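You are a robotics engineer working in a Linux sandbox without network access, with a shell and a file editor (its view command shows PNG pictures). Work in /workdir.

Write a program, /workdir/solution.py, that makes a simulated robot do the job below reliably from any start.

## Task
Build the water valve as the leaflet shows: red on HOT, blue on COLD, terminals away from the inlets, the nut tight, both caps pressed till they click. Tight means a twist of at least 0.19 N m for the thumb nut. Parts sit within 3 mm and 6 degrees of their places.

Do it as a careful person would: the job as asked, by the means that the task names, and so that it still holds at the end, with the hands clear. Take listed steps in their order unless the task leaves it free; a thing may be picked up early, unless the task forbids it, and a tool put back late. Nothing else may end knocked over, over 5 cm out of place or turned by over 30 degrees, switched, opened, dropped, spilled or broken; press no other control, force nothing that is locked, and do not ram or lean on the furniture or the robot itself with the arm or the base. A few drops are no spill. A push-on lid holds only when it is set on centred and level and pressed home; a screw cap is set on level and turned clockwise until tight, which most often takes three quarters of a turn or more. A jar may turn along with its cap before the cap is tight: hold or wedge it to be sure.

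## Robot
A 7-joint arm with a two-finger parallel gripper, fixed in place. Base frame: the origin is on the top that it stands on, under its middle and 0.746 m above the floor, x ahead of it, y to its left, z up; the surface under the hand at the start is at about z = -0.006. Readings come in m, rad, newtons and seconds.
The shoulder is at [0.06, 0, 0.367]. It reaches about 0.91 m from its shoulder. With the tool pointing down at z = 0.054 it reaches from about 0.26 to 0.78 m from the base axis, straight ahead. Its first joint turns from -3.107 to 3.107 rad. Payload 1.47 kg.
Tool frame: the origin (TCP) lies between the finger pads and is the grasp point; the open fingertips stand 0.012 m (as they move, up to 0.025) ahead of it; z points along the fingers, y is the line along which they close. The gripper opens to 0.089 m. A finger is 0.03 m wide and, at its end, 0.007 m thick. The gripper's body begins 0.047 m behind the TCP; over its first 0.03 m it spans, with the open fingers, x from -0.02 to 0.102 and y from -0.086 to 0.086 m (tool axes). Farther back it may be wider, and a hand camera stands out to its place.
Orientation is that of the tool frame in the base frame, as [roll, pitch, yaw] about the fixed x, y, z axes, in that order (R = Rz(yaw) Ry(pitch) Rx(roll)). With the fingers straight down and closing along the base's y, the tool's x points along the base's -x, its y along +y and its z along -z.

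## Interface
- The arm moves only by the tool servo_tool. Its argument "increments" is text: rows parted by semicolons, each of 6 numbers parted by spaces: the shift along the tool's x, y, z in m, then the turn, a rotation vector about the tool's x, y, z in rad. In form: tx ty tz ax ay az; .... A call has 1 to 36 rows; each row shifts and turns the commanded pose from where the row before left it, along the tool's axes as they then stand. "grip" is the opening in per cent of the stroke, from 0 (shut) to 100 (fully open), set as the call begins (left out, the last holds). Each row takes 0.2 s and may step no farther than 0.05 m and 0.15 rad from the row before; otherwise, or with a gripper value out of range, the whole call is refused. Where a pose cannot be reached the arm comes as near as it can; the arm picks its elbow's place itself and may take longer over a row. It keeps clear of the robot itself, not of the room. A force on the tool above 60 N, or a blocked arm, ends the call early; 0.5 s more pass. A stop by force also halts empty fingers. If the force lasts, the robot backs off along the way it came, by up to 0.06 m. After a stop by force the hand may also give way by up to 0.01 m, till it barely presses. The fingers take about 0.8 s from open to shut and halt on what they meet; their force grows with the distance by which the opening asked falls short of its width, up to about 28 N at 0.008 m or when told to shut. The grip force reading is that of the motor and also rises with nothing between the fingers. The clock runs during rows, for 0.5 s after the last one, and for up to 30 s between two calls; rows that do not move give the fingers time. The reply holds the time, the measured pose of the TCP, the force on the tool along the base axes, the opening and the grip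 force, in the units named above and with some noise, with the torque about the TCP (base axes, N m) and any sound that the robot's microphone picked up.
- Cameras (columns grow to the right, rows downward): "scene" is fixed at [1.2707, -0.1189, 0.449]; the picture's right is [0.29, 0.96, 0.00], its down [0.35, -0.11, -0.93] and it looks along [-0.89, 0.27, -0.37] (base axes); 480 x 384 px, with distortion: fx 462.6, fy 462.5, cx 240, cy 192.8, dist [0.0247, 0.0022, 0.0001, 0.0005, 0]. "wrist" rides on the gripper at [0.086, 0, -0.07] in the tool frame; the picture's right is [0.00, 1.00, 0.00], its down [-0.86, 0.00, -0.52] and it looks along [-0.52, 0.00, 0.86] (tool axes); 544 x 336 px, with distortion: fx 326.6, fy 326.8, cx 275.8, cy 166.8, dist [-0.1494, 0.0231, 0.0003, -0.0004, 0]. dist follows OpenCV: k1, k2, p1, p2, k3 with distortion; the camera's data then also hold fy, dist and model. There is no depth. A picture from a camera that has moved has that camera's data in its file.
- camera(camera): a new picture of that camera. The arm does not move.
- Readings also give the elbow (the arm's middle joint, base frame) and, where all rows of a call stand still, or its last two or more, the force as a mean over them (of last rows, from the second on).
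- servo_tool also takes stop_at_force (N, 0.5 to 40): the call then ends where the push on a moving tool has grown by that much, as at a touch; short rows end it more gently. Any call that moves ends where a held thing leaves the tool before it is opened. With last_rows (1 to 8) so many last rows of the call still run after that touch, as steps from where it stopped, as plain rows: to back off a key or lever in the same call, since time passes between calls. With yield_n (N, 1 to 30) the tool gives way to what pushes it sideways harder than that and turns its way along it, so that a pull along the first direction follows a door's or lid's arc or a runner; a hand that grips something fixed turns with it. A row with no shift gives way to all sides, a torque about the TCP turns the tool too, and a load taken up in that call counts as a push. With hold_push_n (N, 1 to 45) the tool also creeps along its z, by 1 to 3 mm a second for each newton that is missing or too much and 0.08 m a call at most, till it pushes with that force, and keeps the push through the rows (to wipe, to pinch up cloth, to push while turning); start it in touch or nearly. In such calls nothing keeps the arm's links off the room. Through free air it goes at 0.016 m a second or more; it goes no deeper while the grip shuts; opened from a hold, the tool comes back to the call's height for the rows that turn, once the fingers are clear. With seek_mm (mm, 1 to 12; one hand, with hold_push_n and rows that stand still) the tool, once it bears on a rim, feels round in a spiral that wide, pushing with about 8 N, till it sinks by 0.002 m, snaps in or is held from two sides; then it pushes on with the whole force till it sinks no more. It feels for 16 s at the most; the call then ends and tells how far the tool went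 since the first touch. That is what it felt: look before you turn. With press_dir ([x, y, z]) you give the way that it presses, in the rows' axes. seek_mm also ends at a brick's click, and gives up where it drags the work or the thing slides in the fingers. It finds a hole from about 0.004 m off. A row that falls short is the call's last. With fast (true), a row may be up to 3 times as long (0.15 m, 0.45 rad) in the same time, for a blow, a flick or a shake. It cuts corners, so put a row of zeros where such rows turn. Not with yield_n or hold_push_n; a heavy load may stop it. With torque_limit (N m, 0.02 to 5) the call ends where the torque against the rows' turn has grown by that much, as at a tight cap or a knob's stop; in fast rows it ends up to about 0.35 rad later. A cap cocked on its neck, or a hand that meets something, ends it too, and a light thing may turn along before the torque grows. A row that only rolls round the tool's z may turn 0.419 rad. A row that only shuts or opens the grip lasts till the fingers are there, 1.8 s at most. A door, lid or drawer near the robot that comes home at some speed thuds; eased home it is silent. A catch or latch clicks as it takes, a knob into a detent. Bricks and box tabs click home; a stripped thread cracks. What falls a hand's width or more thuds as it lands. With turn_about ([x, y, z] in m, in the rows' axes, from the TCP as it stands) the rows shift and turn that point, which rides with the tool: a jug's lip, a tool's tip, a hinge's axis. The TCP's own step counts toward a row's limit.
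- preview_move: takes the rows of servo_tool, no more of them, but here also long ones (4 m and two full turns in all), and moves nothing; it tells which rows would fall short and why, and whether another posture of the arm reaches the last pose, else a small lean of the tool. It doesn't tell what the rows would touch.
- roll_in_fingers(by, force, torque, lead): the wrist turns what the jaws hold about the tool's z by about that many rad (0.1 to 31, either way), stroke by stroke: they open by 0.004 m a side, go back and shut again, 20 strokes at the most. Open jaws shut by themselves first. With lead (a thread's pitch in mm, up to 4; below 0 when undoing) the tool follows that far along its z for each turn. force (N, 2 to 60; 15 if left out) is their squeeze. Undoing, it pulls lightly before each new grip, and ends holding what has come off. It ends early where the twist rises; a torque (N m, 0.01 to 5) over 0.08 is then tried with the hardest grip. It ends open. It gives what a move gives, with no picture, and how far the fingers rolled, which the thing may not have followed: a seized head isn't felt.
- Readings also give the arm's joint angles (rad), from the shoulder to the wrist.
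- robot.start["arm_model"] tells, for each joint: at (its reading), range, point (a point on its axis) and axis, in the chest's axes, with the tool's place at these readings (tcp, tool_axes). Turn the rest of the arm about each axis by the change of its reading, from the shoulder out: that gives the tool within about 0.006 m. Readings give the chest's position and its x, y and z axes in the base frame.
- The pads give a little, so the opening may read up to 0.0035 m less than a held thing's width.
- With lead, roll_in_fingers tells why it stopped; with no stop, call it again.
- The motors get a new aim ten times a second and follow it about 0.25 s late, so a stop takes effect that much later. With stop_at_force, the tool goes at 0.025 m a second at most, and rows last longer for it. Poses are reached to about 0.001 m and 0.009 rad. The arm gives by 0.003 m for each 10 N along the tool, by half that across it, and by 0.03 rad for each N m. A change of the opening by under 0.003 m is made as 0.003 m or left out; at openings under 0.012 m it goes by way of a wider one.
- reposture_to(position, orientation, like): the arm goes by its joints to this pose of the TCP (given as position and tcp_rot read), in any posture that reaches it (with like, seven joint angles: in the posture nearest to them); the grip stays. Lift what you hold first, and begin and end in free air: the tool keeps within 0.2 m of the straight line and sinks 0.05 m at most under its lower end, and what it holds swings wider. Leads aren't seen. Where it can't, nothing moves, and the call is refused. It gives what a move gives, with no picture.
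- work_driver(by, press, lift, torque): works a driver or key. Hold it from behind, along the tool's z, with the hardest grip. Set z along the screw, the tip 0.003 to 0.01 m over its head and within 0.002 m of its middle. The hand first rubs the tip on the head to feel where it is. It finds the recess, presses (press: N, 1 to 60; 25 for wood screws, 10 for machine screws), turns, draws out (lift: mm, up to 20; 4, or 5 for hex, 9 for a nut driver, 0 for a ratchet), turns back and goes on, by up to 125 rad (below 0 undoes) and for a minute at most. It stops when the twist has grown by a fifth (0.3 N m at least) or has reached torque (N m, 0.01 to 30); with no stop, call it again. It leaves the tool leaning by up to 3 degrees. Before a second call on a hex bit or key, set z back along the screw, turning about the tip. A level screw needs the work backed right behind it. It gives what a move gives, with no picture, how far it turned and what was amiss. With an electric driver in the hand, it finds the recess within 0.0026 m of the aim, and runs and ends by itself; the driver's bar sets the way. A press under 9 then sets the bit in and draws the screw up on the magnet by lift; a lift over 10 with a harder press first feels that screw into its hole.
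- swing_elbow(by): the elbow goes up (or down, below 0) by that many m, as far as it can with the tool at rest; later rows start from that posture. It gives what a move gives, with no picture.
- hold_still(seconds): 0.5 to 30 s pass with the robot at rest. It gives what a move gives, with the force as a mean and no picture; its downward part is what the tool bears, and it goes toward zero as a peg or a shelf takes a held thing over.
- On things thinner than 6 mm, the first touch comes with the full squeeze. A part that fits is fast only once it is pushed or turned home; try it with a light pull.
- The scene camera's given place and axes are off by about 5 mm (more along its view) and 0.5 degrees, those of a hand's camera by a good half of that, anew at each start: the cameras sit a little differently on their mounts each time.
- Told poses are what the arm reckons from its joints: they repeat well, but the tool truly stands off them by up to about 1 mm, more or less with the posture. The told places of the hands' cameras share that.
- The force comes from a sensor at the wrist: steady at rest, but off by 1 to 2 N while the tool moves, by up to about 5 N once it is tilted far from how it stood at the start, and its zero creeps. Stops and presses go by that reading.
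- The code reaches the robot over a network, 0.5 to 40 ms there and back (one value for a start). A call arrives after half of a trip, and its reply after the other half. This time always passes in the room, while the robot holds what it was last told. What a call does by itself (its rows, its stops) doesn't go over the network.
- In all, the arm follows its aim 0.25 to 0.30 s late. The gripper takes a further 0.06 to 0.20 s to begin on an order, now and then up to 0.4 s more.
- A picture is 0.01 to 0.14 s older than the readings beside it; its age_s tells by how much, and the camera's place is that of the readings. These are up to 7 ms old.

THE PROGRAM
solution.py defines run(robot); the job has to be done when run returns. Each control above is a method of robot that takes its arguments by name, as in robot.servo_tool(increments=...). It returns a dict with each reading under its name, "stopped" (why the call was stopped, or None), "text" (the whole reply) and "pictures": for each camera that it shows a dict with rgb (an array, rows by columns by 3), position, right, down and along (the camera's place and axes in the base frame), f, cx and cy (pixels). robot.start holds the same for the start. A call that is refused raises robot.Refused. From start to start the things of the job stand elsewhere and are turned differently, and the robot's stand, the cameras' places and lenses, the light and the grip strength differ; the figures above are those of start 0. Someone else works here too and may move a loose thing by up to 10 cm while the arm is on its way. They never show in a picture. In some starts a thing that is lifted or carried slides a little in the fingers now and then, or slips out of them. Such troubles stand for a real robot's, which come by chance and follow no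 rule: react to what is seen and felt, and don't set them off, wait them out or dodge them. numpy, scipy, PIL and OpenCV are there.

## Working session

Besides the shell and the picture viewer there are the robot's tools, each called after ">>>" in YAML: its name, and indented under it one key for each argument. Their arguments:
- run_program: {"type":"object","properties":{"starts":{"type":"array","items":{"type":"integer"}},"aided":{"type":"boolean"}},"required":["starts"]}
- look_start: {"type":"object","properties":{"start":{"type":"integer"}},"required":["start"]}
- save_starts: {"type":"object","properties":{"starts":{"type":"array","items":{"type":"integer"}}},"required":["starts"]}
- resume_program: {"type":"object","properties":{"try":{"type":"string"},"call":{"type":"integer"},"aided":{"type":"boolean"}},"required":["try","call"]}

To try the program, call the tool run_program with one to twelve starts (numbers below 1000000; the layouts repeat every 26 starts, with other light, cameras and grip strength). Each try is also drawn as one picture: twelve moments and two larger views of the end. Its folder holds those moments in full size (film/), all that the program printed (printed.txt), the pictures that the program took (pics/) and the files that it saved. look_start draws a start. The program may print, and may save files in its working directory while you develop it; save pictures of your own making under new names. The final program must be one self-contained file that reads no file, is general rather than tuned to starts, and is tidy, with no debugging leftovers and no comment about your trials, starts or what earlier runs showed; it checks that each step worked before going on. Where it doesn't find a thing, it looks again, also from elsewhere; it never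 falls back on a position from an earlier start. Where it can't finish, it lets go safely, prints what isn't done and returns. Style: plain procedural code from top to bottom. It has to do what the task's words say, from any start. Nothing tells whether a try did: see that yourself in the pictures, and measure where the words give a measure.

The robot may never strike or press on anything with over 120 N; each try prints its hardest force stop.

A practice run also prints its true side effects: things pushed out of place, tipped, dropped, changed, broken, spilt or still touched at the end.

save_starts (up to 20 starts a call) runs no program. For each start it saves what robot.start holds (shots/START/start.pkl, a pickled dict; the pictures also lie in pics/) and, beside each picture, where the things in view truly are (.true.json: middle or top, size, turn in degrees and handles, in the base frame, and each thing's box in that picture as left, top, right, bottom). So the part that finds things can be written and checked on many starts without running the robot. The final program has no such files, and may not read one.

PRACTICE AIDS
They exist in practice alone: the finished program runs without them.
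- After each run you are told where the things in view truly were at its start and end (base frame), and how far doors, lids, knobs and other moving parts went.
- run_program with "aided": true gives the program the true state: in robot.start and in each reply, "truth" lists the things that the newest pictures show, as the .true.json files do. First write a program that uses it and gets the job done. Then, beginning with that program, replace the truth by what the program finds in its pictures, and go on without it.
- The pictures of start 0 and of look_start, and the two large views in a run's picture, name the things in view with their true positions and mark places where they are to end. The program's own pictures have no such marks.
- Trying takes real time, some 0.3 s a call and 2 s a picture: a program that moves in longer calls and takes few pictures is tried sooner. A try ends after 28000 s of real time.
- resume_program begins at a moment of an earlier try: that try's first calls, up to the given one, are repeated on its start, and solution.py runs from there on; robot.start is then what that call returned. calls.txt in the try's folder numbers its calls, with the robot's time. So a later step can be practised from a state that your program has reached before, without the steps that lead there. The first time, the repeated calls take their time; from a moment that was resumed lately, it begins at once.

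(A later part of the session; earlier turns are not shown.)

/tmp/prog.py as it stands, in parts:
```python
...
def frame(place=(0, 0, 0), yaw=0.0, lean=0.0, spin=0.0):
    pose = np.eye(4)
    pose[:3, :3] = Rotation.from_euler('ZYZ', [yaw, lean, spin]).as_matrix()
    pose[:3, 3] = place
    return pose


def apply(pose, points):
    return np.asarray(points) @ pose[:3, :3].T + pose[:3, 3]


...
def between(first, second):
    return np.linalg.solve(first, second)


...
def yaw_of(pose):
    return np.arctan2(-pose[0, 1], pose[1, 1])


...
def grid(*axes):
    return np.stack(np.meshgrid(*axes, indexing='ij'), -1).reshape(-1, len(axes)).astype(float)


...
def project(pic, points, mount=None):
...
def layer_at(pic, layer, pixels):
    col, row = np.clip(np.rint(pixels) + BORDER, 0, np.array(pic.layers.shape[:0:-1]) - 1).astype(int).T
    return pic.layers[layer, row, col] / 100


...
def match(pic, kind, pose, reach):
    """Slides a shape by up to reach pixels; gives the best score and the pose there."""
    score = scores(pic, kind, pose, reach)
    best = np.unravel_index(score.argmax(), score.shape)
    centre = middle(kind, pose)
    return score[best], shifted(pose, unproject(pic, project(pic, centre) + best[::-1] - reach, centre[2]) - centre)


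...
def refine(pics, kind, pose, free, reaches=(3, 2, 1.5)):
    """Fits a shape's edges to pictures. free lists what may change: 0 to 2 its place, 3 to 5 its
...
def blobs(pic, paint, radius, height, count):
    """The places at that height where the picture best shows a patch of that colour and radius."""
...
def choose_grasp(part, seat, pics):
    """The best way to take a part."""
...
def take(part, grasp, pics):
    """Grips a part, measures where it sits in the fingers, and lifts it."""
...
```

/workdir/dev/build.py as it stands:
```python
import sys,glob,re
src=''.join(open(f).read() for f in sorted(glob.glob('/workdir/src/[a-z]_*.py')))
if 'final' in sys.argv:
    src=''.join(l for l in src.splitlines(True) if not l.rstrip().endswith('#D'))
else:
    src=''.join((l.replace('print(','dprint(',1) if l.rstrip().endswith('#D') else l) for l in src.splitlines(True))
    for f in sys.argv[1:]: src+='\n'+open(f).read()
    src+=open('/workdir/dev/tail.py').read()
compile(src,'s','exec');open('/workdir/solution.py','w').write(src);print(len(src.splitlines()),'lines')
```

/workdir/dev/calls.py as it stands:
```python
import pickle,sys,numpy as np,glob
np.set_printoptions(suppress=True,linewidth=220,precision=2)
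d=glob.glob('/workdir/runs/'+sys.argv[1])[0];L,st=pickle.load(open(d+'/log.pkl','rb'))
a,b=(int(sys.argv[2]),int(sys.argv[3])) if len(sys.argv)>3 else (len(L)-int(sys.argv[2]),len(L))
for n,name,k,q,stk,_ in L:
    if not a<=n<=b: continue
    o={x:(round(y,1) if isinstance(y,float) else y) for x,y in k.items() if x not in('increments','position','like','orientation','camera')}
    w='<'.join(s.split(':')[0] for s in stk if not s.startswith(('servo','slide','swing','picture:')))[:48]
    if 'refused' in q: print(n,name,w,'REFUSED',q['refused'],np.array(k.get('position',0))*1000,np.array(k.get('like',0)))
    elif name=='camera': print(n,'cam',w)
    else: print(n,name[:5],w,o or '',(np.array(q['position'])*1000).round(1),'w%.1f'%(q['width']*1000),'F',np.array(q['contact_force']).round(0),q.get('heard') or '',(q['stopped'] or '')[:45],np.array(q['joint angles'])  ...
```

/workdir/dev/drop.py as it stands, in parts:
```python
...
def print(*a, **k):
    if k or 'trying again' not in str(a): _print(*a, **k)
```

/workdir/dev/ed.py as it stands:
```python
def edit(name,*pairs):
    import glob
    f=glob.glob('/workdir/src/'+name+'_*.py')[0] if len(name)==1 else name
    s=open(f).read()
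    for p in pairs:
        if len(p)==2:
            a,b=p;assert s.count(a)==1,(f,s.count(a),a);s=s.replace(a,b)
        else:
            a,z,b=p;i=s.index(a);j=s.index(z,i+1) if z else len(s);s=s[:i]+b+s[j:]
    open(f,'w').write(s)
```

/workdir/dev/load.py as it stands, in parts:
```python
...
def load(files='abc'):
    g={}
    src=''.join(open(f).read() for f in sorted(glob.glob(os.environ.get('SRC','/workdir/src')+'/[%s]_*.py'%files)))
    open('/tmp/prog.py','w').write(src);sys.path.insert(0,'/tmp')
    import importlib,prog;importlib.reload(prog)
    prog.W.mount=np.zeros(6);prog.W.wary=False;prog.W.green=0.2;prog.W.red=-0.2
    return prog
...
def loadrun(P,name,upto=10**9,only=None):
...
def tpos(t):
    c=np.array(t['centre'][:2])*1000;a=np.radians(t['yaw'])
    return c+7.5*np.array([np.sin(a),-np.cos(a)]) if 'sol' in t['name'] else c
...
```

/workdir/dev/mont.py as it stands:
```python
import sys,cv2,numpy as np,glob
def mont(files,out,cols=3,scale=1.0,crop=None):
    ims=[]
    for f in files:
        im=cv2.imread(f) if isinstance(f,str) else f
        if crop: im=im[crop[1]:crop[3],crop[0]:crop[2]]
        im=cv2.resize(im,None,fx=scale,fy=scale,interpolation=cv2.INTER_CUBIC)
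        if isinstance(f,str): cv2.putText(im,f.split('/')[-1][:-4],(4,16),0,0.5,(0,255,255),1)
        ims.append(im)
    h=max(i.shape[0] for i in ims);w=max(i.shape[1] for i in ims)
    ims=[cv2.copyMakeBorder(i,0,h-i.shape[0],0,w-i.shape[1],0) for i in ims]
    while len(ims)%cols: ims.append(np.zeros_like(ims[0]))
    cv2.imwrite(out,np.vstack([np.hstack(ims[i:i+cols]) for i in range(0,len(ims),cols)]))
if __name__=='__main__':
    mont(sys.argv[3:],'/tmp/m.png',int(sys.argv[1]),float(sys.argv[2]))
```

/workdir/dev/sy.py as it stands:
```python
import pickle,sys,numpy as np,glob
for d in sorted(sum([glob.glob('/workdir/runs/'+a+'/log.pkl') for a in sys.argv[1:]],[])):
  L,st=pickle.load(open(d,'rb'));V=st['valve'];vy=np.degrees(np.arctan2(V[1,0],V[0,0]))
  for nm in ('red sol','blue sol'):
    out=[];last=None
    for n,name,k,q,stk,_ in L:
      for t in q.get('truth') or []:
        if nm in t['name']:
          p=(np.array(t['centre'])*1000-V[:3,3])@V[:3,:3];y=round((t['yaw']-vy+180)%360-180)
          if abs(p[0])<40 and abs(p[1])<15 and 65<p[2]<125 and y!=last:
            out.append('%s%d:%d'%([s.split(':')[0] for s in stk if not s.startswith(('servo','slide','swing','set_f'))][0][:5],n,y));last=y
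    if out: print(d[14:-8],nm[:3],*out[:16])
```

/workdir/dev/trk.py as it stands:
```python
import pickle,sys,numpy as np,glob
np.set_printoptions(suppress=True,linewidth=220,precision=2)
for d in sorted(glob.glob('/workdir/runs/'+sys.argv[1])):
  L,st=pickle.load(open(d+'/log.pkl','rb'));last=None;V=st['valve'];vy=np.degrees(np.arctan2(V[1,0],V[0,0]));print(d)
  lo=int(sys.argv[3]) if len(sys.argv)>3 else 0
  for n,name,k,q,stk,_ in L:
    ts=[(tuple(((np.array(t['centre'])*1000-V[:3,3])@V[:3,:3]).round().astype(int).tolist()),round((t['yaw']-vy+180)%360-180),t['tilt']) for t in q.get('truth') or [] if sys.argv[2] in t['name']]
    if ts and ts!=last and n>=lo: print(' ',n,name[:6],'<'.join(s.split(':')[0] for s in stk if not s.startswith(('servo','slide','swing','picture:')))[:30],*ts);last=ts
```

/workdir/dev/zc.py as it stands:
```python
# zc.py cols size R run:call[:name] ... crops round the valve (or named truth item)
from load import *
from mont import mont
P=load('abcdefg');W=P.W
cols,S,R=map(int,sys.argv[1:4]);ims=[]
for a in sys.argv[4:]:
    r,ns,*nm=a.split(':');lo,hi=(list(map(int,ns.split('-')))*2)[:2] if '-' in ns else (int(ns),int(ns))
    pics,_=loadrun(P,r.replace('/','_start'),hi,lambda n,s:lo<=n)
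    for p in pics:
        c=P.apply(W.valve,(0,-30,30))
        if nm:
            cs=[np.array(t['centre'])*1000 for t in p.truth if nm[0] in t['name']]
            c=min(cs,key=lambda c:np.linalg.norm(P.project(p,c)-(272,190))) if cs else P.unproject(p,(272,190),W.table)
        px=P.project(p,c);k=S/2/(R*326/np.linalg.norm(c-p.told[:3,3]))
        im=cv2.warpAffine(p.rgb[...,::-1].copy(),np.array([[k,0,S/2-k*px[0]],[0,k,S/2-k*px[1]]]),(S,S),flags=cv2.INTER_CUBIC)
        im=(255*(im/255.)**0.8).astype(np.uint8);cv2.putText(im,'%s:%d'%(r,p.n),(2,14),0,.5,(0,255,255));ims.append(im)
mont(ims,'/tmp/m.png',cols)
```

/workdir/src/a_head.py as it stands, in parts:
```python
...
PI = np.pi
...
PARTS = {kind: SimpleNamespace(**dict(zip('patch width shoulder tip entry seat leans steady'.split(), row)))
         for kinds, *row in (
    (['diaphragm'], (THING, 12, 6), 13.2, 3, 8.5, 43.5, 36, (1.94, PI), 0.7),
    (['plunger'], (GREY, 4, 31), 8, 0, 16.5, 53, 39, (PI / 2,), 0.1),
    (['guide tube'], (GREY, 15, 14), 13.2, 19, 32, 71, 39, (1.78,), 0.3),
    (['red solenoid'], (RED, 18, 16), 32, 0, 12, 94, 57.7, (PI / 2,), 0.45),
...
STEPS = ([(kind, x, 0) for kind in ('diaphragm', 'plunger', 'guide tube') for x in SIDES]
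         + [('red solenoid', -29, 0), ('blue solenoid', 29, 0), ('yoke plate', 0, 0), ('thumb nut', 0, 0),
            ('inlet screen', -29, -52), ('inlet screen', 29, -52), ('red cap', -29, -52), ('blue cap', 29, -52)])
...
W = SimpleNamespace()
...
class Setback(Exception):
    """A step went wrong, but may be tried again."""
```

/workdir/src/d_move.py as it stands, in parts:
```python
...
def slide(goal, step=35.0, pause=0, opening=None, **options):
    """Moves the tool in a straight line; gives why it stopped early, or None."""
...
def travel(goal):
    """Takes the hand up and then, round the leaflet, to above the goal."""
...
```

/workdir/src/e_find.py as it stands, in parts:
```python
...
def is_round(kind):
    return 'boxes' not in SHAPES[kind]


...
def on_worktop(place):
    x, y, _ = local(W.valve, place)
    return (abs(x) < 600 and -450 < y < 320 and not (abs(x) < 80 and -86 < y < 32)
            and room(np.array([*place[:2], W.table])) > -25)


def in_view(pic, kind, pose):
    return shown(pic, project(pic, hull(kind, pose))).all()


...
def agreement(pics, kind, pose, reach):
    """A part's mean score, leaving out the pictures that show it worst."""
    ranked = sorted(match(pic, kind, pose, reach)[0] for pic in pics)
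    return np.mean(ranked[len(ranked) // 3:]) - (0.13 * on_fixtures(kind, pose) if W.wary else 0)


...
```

```bash
cd /workdir/dev; python3 chk.py '028*'; python3 - <<'E'
import pickle,glob
for d in sorted(glob.glob('/workdir/runs/028*/log.pkl')):
    L,st=pickle.load(open(d,'rb'))
    for n,name,k,q,stk,_ in L:
        s=q.get('stopped') or ''
        if s and not any(w in s for w in('changed','sank','twist','left the')): print(d[14:-8],n,name,stk[:5],s[:150])
E
grep -A12 "locate red sol" ../runs/028_start56/dev.txt | cut -c1-200 | head -24; python3 trk.py 028_start56 'red sol'; grep roll ../runs/028_start5[67]/dev.txt | cut -c27-200
```

```text
028_start56 ['valve diaphragm e5.0 y72 t32', 'valve plunger e7.0 y-96 t33', 'red solenoid e11.6 y98 t0'] rolls [0.3, 0.3, 0.3] []
028_start57 [] rolls [0.3, 0.3, 0.3, 0.3] []
028_start61 [] rolls [0.3, 0.3, 0.3, 0.3] []
028_start62 [] rolls [0.3, 0.3, 0.3] ['334:slide<travel<line_up']
028_start63 [] rolls [0.3, 0.3, 0.3] []
028_start64 [] rolls [0.3, 0.3, 0.3] []
028_start65 [] rolls [0.3, 0.3, 0.3] []
028_start66 [] rolls [0.3, 0.3, 0.3] []
028_start56 599 servo_tool ['servo:583', 'slide:596', 'square_up:1396', 'fit:1428', 'do_step:1445'] stopped in row 14: the force on the tool passed its limit at 72 N (the readings are from after the stop); the commanded pose is now the measured one
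028_start57 467 roll_in_fingers ['tighten:1344', 'fit:1410', 'do_step:1445'] it turns too hard, or the strokes slip, at about 0.28 N m
028_start61 491 roll_in_fingers ['tighten:1344', 'fit:1410', 'do_step:1445'] it turns too hard, or the strokes slip, at about 0.24 N m
028_start64 160 servo_tool ['servo:583', 'press:1291', 'lower_in:1334', 'fit:1408', 'do_step:1445'] stopped in row 3: the force on the tool passed its limit at 60 N (the readings are from after the stop); the commanded pose is now the measured one
#488 locate red solenoid [732. 127.] 0.71 [731.   127.     1.     0.62   0.08]
#488     mouth [0.91 7.58]
#488     mouth [0.92 7.62]
#488   ends 1.24
#488 grasp 3.2 polar [692.62   3.33  30.36   0.05   0.  ] grip [-9.    0.   36.55] yaw 1.05 [32. 45.] None 104
#494   there 0.71
#497   there 0.68
#498   held [-9.22 -0.01 36.35] [-9.19 -0.16 37.22] [-9.19  0.01 37.22] [-0. -0.] 31.6
#504   line up [420.76   3.48  87.46  -2.34  -0.  ] valve [ 0.32  0.15 -0.2 ] servo [ 0.45 -0.11  0.66] sag [ 0.72  0.73  0.65  0.25  0.1   0.08 -0.    0.03]
#506   in [0.07 0.17 0.59] [0.1, 0.8, -1.7] None
#510   top [-0.01  0.33  0.56]
#520   askew -5.4 0.41
#520 grasp 3.7 polar [420.21   3.48  86.75   0.7    0.  ] grip [ 9.    0.   36.55] yaw -2.09 [32. 45.] None 0
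/workdir/runs/028_start56
  1 servo_  ((246, -39, 12), -72, 0)
  499 servo_ take<fetch<do_step ((246, -39, 16), -72, 0)
  500 servo_ take<fetch<do_step ((245, -39, 72), -72, 0)
  501 servo_ travel<line_up<fit<do_step ((246, -39, 150), -72, 0)
  502 repost travel<line_up<fit<do_step ((-32, -8, 150), 160, 0)
  503 servo_ line_up<fit<do_step ((-32, -8, 119), 160, 0)
  505 servo_ lower_in<fit<do_step ((-31, -7, 113), 160, 0)
  506 servo_ lower_in<fit<do_step ((-31, -8, 71), 160, 0)
  507 servo_ set_fingers<let_go<fit<do_step ((-30, -8, 70), 160, 0)
  526 servo_ set_fingers<square_up<fit<do_s ((-31, -8, 70), 160, 0)
  527 servo_ square_up<fit<do_step ((-31, -8, 70), 165, 0)
  544 servo_ set_fingers<square_up<fit<do_s ((-30, -7, 70), 161, 0)
  545 servo_ square_up<fit<do_step ((-30, -7, 70), 168, 0)
  562 servo_ set_fingers<square_up<fit<do_s ((-29, -9, 70), 173, 0)
  563 servo_ square_up<fit<do_step ((-31, -8, 70), 161, 0)
  580 servo_ set_fingers<square_up<fit<do_s ((-32, -7, 70), 161, 1)
  581 servo_ square_up<fit<do_step ((-37, 0, 71), 97, 2)
  582 servo_ set_fingers<let_go<square_up<f ((-38, -1, 70), 98, 1)
  583 servo_ square_up<fit<do_step ((-37, -1, 70), 98, 0)
  599 servo_ square_up<fit<do_step ((-29, 24, 70), 10, 37)
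  600 servo_ set_fingers<let_go<square_up<f ((-163, 128, 13), -35, 90)
t:#756   roll [ -0.37  -0.76 123.1 ] 9.006 2.403 None None
t:#759   roll [ -0.13  -0.27 121.3 ] 9.006 2.403 None None
t:#762   roll [ -0.36  -0.56 119.8 ] 9.006 2.4 None None
t:#765   roll [ -0.78  -0.82 118.1 ] 9.006 2.402 None None
t:#768   roll [ -0.42  -0.15 118.6 ] 3.927 1.194 the twist at the wrist rose to the torque asked for None
t:#452   roll [  0.45  -0.15 123.3 ] 9.006 2.344 None None
t:#455   roll [  0.05  -0.2  122.3 ] 9.006 2.321 None None
t:#458   roll [ -0.29  -0.47 121.4 ] 9.006 2.313 None None
t:#461   roll [  0.27  -0.03 119.9 ] 9.006 2.306 None None
t:#464   roll [ -1.54  -0.82 119.8 ] 9.006 2.297 None None
t:#467   roll [  0.42  -0.45 119.3 ] 4.555 1.538 it turns too hard, or the strokes slip, at about 0.28 N m None
```

```bash
cd /workdir/dev; python3 zc.py 4 330 55 028/56:480-520:'red sol'; grep "locate" ../runs/028_start56/dev.txt | cut -c1-130
```

```text
#69 locate diaphragm [377. 148.] 0.79 [377.   149.     1.     0.82   0.28]
#101 locate diaphragm [378. 227.] 0.83 [378.   227.     1.     0.84   0.31]
#133 locate plunger [628.  89.] 0.68 [628.   88.    1.    0.6   0.6]
#165 locate plunger [347.  99.] 0.48 [341.    92.     1.     0.4   -0.37]
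#178 locate plunger [260. 275.] 0.47 [291.   278.     0.     0.39   0.03]
#217 locate plunger [467. 207.] 0.47 [475.   206.     1.     0.44  -0.36]
#251 locate plunger [ 890. -197.] 0.42 None
#313 locate plunger [753. 208.] 0.53 None
#323 locate plunger [196.  25.] 0.39 [196.    26.     1.     0.38   0.38]
#392 locate plunger [ 513. -133.] 1.0 [ 513.   -132.      1.      0.62    0.62]
#424 locate guide tube [448. -28.] 0.75 [448.   -28.     1.     0.76   0.3 ]
#456 locate guide tube [548. 251.] 0.68 [548.   251.     1.     0.76   0.3 ]
#488 locate red solenoid [732. 127.] 0.71 [731.   127.     1.     0.62   0.08]
#610 locate blue solenoid [826. 181.] 0.66 [825.   181.     1.     0.62   0.13]
#644 locate blue solenoid [ 496. -122.] 1.0 [ 495.   -121.      1.      0.73    0.19]
#704 locate yoke plate [710. 203.] 0.85 [710.   203.     1.     0.87   0.29]
#737 locate thumb nut [716. -36.] 0.92 [716.   -35.     1.     0.86   0.21]
#783 locate inlet screen [337.  91.] 0.74 [337.    91.     1.     0.77   0.26]
#815 locate inlet screen [470. 201.] 0.71 [470.   202.     1.     0.81   0.41]
#847 locate red cap [870.  26.] 0.94 [870.    26.     1.     0.91   0.18]
#881 locate red cap [ 489. -119.] 1.0 [ 490.   -119.      1.      0.92    0.25]
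#917 locate blue cap [590. -41.] 0.76 [590.   -42.     1.     0.9    0.24]
```

View /tmp/m.png

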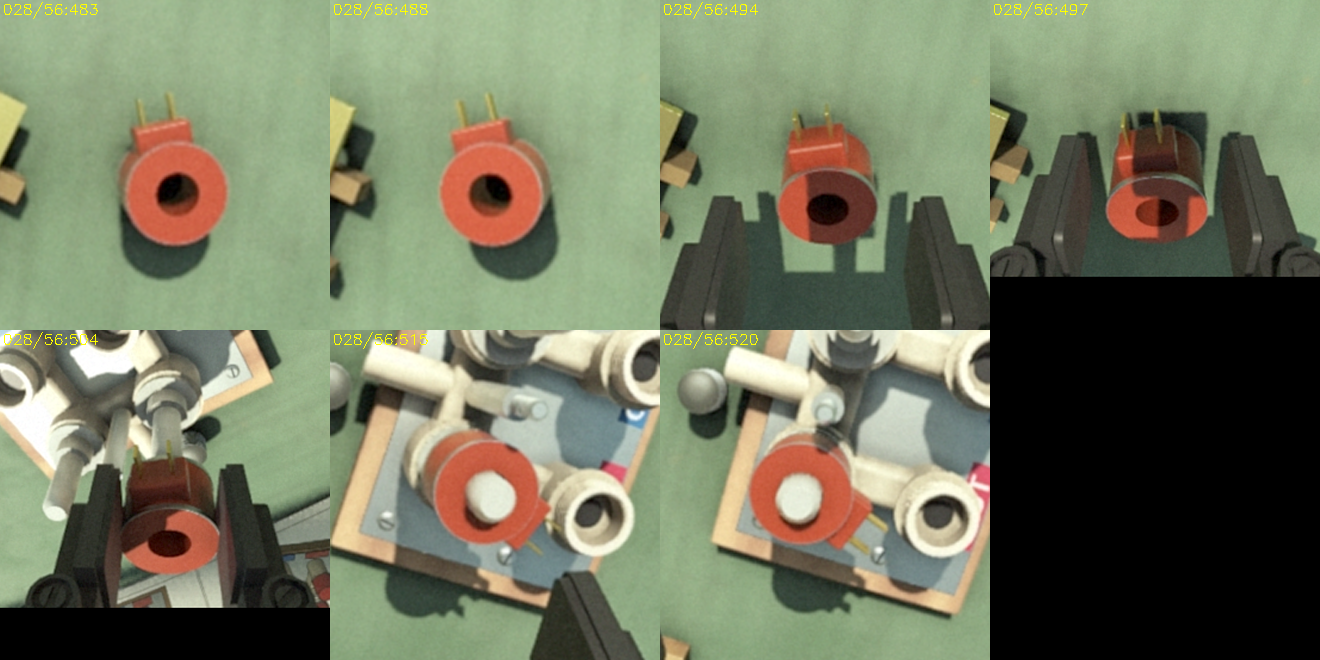

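```bash
cd /workdir/dev; cat > y1.py <<'E'
from load import *
P=load('abcdefg');W=P.W
for r,a,b in (('028_start56',480,520),('028_start57',280,306)):
    pics,_=loadrun(P,r,b,lambda n,s:n>=a)
    for p in pics:
        for t in p.truth:
            if t['name']=='red solenoid':
                pose=P.frame((*tpos(t),t['centre'][2]*1000-13),np.radians(t['yaw']))
                print(r,p.n,(100*np.array([P.match(p,t['name'],pose@P.frame(yaw=y),4)[0] for y in np.arange(24)*np.pi/12])).round().astype(int))
                bl,size=P.blobs(p,P.RED,18,W.table+16,8);print('   blobs',[(q-pose[:3,3])[:2].round() for q in bl],round(size))
E
python3 y1.py
```

```text
028_start56 483 [74 61 59 53 56 54 56 60 62 61 64 62 60 59 62 62 64 63 64 62 60 65 61 63]
   blobs [array([ 0., -1.]), array([137., -94.])] 27
028_start56 488 [81 63 65 66 62 61 62 65 61 63 62 61 62 63 61 59 57 56 56 56 58 57 60 64]
   blobs [array([0., 2.]), array([129., -99.])] 26
028_start56 494 [74 61 59 61 57 62 64 66 68 68 74 75 74 72 70 69 62 63 63 55 58 59 60 60]
   blobs [array([1., 1.])] 40
028_start56 497 [71 60 57 50 48 52 55 59 61 71 71 70 70 72 71 62 56 52 54 51 51 55 61 55]
   blobs [array([3., 2.])] 54
028_start56 504 [50 42 43 45 39 47 47 52 53 54 56 55 56 56 53 54 47 48 47 48 45 43 43 43]
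   blobs [array([ 13., -78.]), array([23., 77.]), array([-50.,  13.])] 25
028_start56 515 [50 42 42 42 39 38 40 40 34 36 35 34 37 35 34 35 38 38 37 36 39 40 46 47]
   blobs [] 25
028_start56 520 [52 44 41 40 38 34 39 40 38 35 38 37 42 45 46 45 42 42 42 39 40 41 44 44]
   blobs [array([ 15., -81.]), array([-30.,  19.]), array([112., -58.]), array([-28., -19.])] 25
028_start57 290 [73 57 59 62 56 57 59 64 62 60 61 64 60 59 60 59 59 61 59 57 55 54 59 60]
   blobs [array([-0., -0.])] 27
028_start57 295 [72 61 60 59 57 57 55 59 61 58 56 56 55 54 54 50 51 52 49 50 51 53 53 58]
   blobs [array([  52., -240.]), array([1., 2.]), array([ 10., 162.]), array([ 82., 167.])] 27
028_start57 301 [63 55 54 57 60 58 57 59 57 52 50 52 48 47 48 47 47 46 43 45 47 50 50 53]
   blobs [array([4., 1.])] 41
028_start57 304 [38 37 38 38 40 41 40 41 39 36 32 33 35 34 34 31 28 27 27 28 32 36 35 42]
   blobs [array([3., 1.])] 55
```

```bash
cd /workdir/dev; cat > e.py <<'E'
from ed import edit
edit('e',("def settle(","def on_worktop(",'''def terminal_score(pic, kind, pose):
    """How well a picture shows a solenoid with its terminals where the pose has them."""
    block = project(pic, apply(pose, grid((-7, 0, 7), (18, 20.5), (7, 20))))
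    return match(pic, kind, pose, 3)[0] + 0.25 * layer_at(pic, PARTS[kind].patch[0], block).mean()


def settle(pics, kind, pose, free=(0, 1)):
    """A part's pose fitted to pictures, with its turn on the table where that shows."""
    if kind.endswith('solenoid'):
        pose, steps = refine(pics, kind, pose, free), 45 if abs(pose[2, 2]) > 0.9 else 7
        spun = [pose @ frame(yaw=yaw) for yaw in np.arange(-steps, steps + 1) * PI / 45]
        pose = max(spun, key=lambda pose: sum(terminal_score(pic, kind, pose) for pic in pics[:3]))
    return refine(pics, kind, pose, free if is_round(kind) and abs(pose[2, 2]) > 0.99 else (*free, 5))


'''))
E
python3 e.py; cat > y2.py <<'E'
from load import *
from multiprocessing import Pool
P=load('abcdefg');W=P.W
def f(d):
    r=d.split('/')[-1];out=[]
    try: pics,_=loadrun(P,r,only=lambda n,s:any(x.startswith(('look_on_table','square_up')) for x in s) and not any('round' in x for x in s))
    except Exception: return
    for a,b in zip(pics[::2],pics[1::2]):
        if len(a.state['fitted']) not in (6,7): continue
        k=P.STEPS[len(a.state['fitted'])][0];sq=any('square' in x for x in a.stk)
        for t in b.truth or []:
            pose=P.frame((*tpos(t),t['centre'][2]*1000-13),np.radians(t['yaw']))
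            if t['name']==k and t['tilt']<3 and P.in_view(a,k,pose) and P.in_view(b,k,pose):
                t0=time.time();e=P.settle([a,b],k,pose@P.frame((1,-1,0),2.5));t0=time.time()-t0
                sc=[sum(P.terminal_score(p,k,e@P.frame(yaw=y)) for p in(a,b))/2 for y in np.arange(90)*np.pi/45]
                out.append('%s%s %.1f m%d'%(k[0],'S'*sq,np.degrees(P.yaw_of(P.between(pose,e))),100*(sc[0]-max(sc[3:-2]))))
    if out: print(r,*out[:9],'%.1fs'%t0,sep=' | ',flush=True)
with Pool(2) as p: p.map(f,sorted(glob.glob('/workdir/runs/02[3678]_*')),1)
E
python3 y2.py
```

```text
023_start40 | r 0.1 m17 | b -0.0 m13 | 0.5s
023_start36 | r 1.6 m17 | r -0.5 m18 | b -0.9 m18 | b 2.0 m15 | 0.5s
023_start41 | r 1.0 m7 | b 0.3 m16 | 0.5s
023_start44 | r -1.5 m13 | 0.5s
023_start43 | r -0.1 m17 | b 27.8 m0 | b 22.9 m0 | b -1.6 m13 | 0.5s
026_start45 | r -2.0 m16 | r -1.1 m15 | b 1.2 m13 | 0.5s
026_start46 | r -0.8 m14 | rS 1.3 m9 | b -0.3 m7 | bS 1.6 m8 | bS 1.1 m9 | 0.5s
026_start47 | r 1.9 m15 | rS -0.4 m13 | rS -0.2 m11 | b -0.0 m14 | bS 0.2 m12 | 0.5s
026_start48 | r -0.6 m13 | rS -0.5 m16 | b 1.6 m15 | bS 0.1 m15 | bS 0.7 m14 | bS -0.8 m12 | bS 1.0 m16 | 0.5s
026_start50 | r -0.7 m12 | r -0.6 m13 | b -0.7 m12 | 0.5s
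026_start49 | r 0.3 m16 | r 0.2 m14 | r 0.7 m16 | r -0.5 m19 | r -0.9 m17 | rS -1.3 m13 | rS -2.2 m10 | b 1.2 m12 | bS -0.3 m13 | 0.6s
026_start51 | r -1.0 m16 | r -0.8 m15 | b -0.6 m15 | 0.5s
026_start54 | r -0.4 m18 | rS -0.6 m13 | rS -0.3 m12 | b -1.4 m12 | bS -0.4 m12 | 0.5s
027_start50 | r -1.6 m14 | b -1.6 m10 | b 2.3 m7 | 0.5s
027_start55 | r -1.4 m12 | rS -0.8 m14 | b 2.7 m2 | bS -0.8 m10 | bS -0.9 m14 | bS -0.3 m12 | bS -0.5 m14 | 0.5s
027_start57 | r 0.5 m17 | r 0.4 m19 | rS 0.1 m14 | b 0.2 m8 | bS 0.5 m9 | 0.5s
027_start58 | r -1.7 m17 | rS -0.4 m16 | rS 0.1 m16 | b -0.9 m17 | bS -1.5 m12 | 0.5s
027_start59 | r -1.0 m15 | r -1.3 m15 | rS -0.6 m15 | b -1.2 m15 | bS -0.1 m13 | 0.5s
027_start60 | r 0.1 m18 | rS -0.8 m11 | b 1.4 m15 | bS -0.2 m10 | 0.6s
027_start61 | r -0.9 m17 | r -0.5 m15 | rS -0.4 m15 | b -0.0 m12 | bS 0.3 m14 | 0.6s
028_start56 | r -0.6 m16 | rS -0.5 m8 | rS -0.4 m10 | b -2.2 m11 | b -0.6 m12 | bS 0.8 m9 | bS 3.3 m10 | 0.5s
028_start57 | r 0.3 m17 | r 0.3 m17 | rS -0.4 m13 | b -0.3 m10 | bS -0.2 m11 | 0.5s
028_start61 | r -0.5 m16 | r -1.3 m16 | rS -0.6 m15 | b 0.1 m12 | bS 0.1 m13 | 0.5s
028_start62 | r 0.6 m17 | r 0.2 m14 | r 1.2 m15 | rS -0.5 m14 | b -0.3 m14 | b 0.0 m14 | bS 0.2 m12 | bS -0.9 m13 | 0.5s
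028_start63 | r 0.8 m18 | r -0.6 m17 | rS -1.8 m13 | rS -0.4 m13 | b -0.1 m13 | bS -0.8 m12 | 0.5s
028_start64 | r -2.0 m18 | r -0.1 m14 | rS -0.1 m13 | b -1.4 m9 | bS 0.0 m13 | 0.5s
028_start65 | r -0.3 m17 | r 0.2 m16 | rS -0.9 m14 | b 0.5 m14 | bS -0.6 m12 | 0.5s
028_start66 | r -0.1 m14 | rS -0.3 m14 | b 1.1 m13 | bS -0.6 m13 | 0.5s
```

```bash
cd /workdir/dev; python3 calls.py 028_start64 155 166 | cut -c1-220; python3 trk.py 028_start64 plunger 150 | head -12;  python3 - <<'E'
import pickle,glob
for d in sorted(glob.glob('/workdir/runs/02[3-8]*/log.pkl')):
    L,st=pickle.load(open(d,'rb'));out=[]
    for i,(n,name,k,q,stk,_) in enumerate(L):
        if 'seek_mm' in k:
            s=[l[5] for l in L[:i] if l[5]][-1];p=[l[3] for l in L[:i] if 'position' in l[3]][-1]
            out.append('%d%s:%.1fs,%.1f'%(len(s['fitted']),stk[2][0],q['time_s']-p['time_s'],1000*(p['position'][2]-q['position'][2])))
    print(d[14:-8],*out[:12])
E
```

```text
155 servo line_up<fit<do_step  [379.4 318.9 105.6] w8.0 F [0. 0. 0.]   
156 cam line_up<fit<do_step
157 servo lower_in<fit<do_step {'stop_at_force': 3} [379.4 318.8  98. ] w8.0 F [0. 0. 0.]   
158 servo lower_in<fit<do_step {'stop_at_force': 3} [379.5 319.   89.9] w8.0 F [0. 0. 0.]  stopped in row 7: the force on the tool chang 
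159 servo lower_in<fit<do_step {'stop_at_force': 6} [379.7 319.2  89.6] w8.0 F [0. 0. 0.]  stopped in row 4: the force on the tool chang 
160 servo press<lower_in<fit<do_step {'hold_push_n': 8, 'press_dir': [0.0029999955000020234, 0.0004073445658840055, 0.9999954170382], 'seek_mm': 2.5} [379.  321.1  76.7] w8.0 F [ 2. -2.  1.]  stopped in row 3: the force 
161 servo set_fingers<let_go<fit<do_step {'grip': 14.6} [379.4 320.8  76.2] w12.9 F [0. 1. 1.]   
162 servo touch_top<fit<do_step  [379.2 320.5 116.5] w12.9 F [0. 0. 1.]   
163 servo touch_top<fit<do_step {'grip': 0.0} [384.2 319.9 112. ] w0.0 F [0. 0. 0.]   
164 servo touch_top<fit<do_step {'stop_at_force': 2.5} [384.8 320.6  92.9] w0.0 F [0. 0. 1.]  stopped in row 16: the force on the tool chan 
165 servo fit<do_step  [384.4 320.  113.5] w0.0 F [0. 0. 0.]   
166 servo travel<picture_from<look_on_table<locate<fetch<d  [384.  320.1 172.6] w0.0 F [0. 0. 0.]   
/workdir/runs/028_start64
  150 servo_ set_fingers<take<fetch<do_step ((-28, 90, 16), 11, 0) ((-99, -107, 16), -162, 0) ((-185, 49, 16), 0, 90)
  151 servo_ take<fetch<do_step ((-28, 90, 20), 11, 0) ((-99, -107, 16), -162, 0) ((-185, 49, 16), 0, 90)
  152 servo_ take<fetch<do_step ((-28, 89, 77), 11, 0) ((-99, -107, 16), -162, 0) ((-185, 49, 16), 0, 90)
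  153 servo_ travel<line_up<fit<do_step ((-28, 90, 151), 11, 0) ((-99, -107, 16), -162, 0) ((-185, 49, 16), 0, 90)
  154 repost travel<line_up<fit<do_step ((-29, 0, 150), -15, 0) ((-99, -107, 16), -162, 0) ((-185, 49, 16), 0, 90)
  155 servo_ line_up<fit<do_step ((-29, 0, 83), -15, 0) ((-99, -107, 16), -162, 0) ((-185, 49, 16), 0, 90)
  157 servo_ lower_in<fit<do_step ((-29, 0, 75), -15, 0) ((-99, -107, 16), -162, 0) ((-185, 49, 16), 0, 90)
  158 servo_ lower_in<fit<do_step ((-29, 0, 67), -15, 0) ((-99, -107, 16), -162, 0) ((-185, 49, 16), 0, 90)
  159 servo_ lower_in<fit<do_step ((-28, 0, 67), -15, 0) ((-99, -107, 16), -162, 0) ((-185, 49, 16), 0, 90)
  160 servo_ press<lower_in<fit<do_step ((-30, 2, 56), -2, 2) ((-99, -107, 16), -162, 0) ((-185, 49, 16), 0, 90)
  161 servo_ set_fingers<let_go<fit<do_step ((-29, 0, 55), -2, 2) ((-99, -107, 16), -162, 0) ((-185, 49, 16), 0, 90)
023_start36 3l:18.0s,13.7 5l:18.2s,13.1 7l:17.3s,-0.4 7f:17.9s,6.8 9l:2.7s,6.7 10l:2.8s,8.2 12l:3.3s,8.5
023_start40 1l:17.5s,5.9 13l:2.8s,8.1
023_start41 2l:12.9s,12.6 4l:18.0s,14.0 5l:17.2s,3.4 6l:17.2s,0.2 9l:3.9s,6.5
023_start42
023_start43 1l:6.5s,6.2
023_start44 10l:3.5s,9.0
026_start45
026_start46 1l:2.7s,6.4 6l:17.1s,0.7 7l:17.2s,1.6 11l:2.4s,8.6
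026_start47 0l:2.8s,7.4 2l:18.1s,13.8 9l:17.1s,0.4 10l:17.5s,7.8
026_start48 0l:2.7s,5.6 1l:2.7s,6.8 7l:17.1s,0.3 11l:3.0s,8.7 12l:2.6s,8.0
026_start49 10l:3.0s,8.2
026_start50 4l:17.1s,3.2
026_start51 8f:17.3s,2.2
026_start54 0l:2.7s,6.2 4l:17.2s,-0.1 9l:6.7s,5.8
027_start50 4l:3.1s,13.2
027_start55 1l:2.6s,6.6 4l:17.1s,-0.5 11l:6.2s,-0.3
027_start56 0l:2.9s,5.7
027_start57 11l:17.2s,0.9
027_start58 1l:17.1s,4.3 5l:18.1s,13.1
027_start59 9l:17.3s,7.1
027_start60 0l:17.3s,6.2
027_start61
028_start56
028_start57 10l:3.2s,8.8 11l:17.6s,7.8
028_start61 4l:17.1s,4.5 5l:17.1s,3.8 10l:3.5s,8.4 11l:3.1s,8.6 12l:3.0s,8.4
028_start62 1l:17.5s,5.9 10l:5.4s,8.6 11l:3.1s,8.3
028_start63 6l:17.1s,0.3 11l:12.5s,0.0
028_start64 0l:2.6s,6.5 1l:12.2s,5.9 2l:7.2s,12.9
028_start65 10l:2.8s,8.8
028_start66 0l:2.7s,6.6 6l:17.2s,0.8
```

```bash
cd /workdir/dev; grep -h askew ../runs/02[678]*/dev.txt | awk '{print $4}' | sort -n | head -12 | tr '\n' ' '; echo; for d in ../runs/02[78]*; do echo -n "${d:8} "; grep askew $d/dev.txt | awk '{printf "%s ",$3}'; echo; done; python3 sy.py '027_start5[59]' '028_start6*'; sed -n '/^#323/,/^#392/p' ../runs/028_start56/dev.txt | cut -c1-170
```

```text
0.39 0.41 0.41 0.42 0.42 0.43 0.43 0.43 0.44 0.44 0.44 0.44 
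027_start50 -1.7 -1.4 
027_start55 0.6 -4.4 3.9 -2.1 -0.3 
027_start56 
027_start57 -0.1 1.3 
027_start58 -3.4 0.1 0.9 
027_start59 -0.9 -0.4 
027_start60 0.9 0.9 
027_start61 0.4 0.0 
028_start56 -5.4 -6.7 12.1 60.9 98.3 -2.4 0.2 
028_start57 -0.0 0.7 
028_start61 -0.3 -0.9 
028_start62 0.6 -5.2 -1.2 
028_start63 -3.3 0.7 -0.5 
028_start64 -0.9 0.8 
028_start65 -0.1 1.2 
028_start66 0.2 -1.5 
027_start55 red line_409:2 tight620:1
027_start55 blu line_451:-2 squar475:3 squar492:2 squar493:-1 let_g494:-2 squar511:0
027_start59 red line_284:0 tight442:2 tight443:-4
027_start59 blu line_326:0 tight442:1
028_start61 red line_358:1 tight494:0
028_start61 blu line_400:1
028_start62 red line_474:0 let_g615:-1
028_start62 blu line_550:-6 squar574:-1
028_start63 red line_344:-2 squar370:1
028_start63 blu line_406:-1
028_start64 red line_319:-1
028_start64 blu line_361:1 tight451:2
028_start65 red line_310:1
028_start65 blu line_352:2 tight441:3
028_start66 red line_278:0 press283:2 touch287:0 tight445:1
028_start66 blu line_322:-1
#323 locate plunger [196.  25.] 0.39 [196.    26.     1.     0.38   0.38]
#323   ends 0.7
#358   round 9 0.59 [  0.     0.     1.   195.74  26.9   -7.5 ]
#358   any 0.59 [ -0.02   0.     1.   196.21  26.95  -7.36]
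#358   ends 0.7
#358 grasp 7.9 polar [145.82   3.34  32.92  -0.02   0.3 ] grip [ 4.88 -0.   40.4 ] yaw -2.97 [ 7.97 20.97] 0.3 0
#367   there 0.57
#370   there 0.59
#371   held [ 4.81 -0.01 40.75] [ 4.82  0.02 40.7 ] [ 4.82  0.04 40.7 ] [-0. -0.] 8.1
#373 set down [ 520. -135.   -7.] [479.4    2.86  32.82   0.     0.3 ]
#392 locate plunger [ 513. -133.] 1.0 [ 513.   -132.      1.      0.62    0.62]
```

```bash
cd /workdir/dev; cat > e.py <<'E'
from ed import edit
edit('g',("        pose = max((seat @ frame(yaw=yaw) for yaw in np.arange(-15, 16)","        travel(grasp.tool)",'''        askew = yaw_of(between(seat, settle(pics, kind, seat)))
        part = SimpleNamespace(kind=kind, pose=seat @ frame(yaw=askew))
        print('  askew', round(np.degrees(askew), 1), round(float(agreement(pics, kind, part.pose, 4)), 2))  #D
        if abs(askew) < 0.035:
            return
        grasp = choose_grasp(part, seat, [])
        if abs(askew) > 0.5:
            take(part, grasp, pics)
            raise Setback('its terminals point the wrong way')
'''),('''Looks at the terminals of a seated solenoid and turns it until they point the right way."""''','''Looks at the terminals of a seated solenoid and turns it until they point the right way. One that
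    is far out is taken off again."""'''),
("slide(seat @ frame(yaw=-askew) @ between(seat, W.aim), pause=1)","slide(seat @ frame(yaw=-askew) @ between(seat, W.aim), pause=1, stop_at_force=15)"))
E
python3 e.py; python3 build.py
```

```text
1527 lines
```

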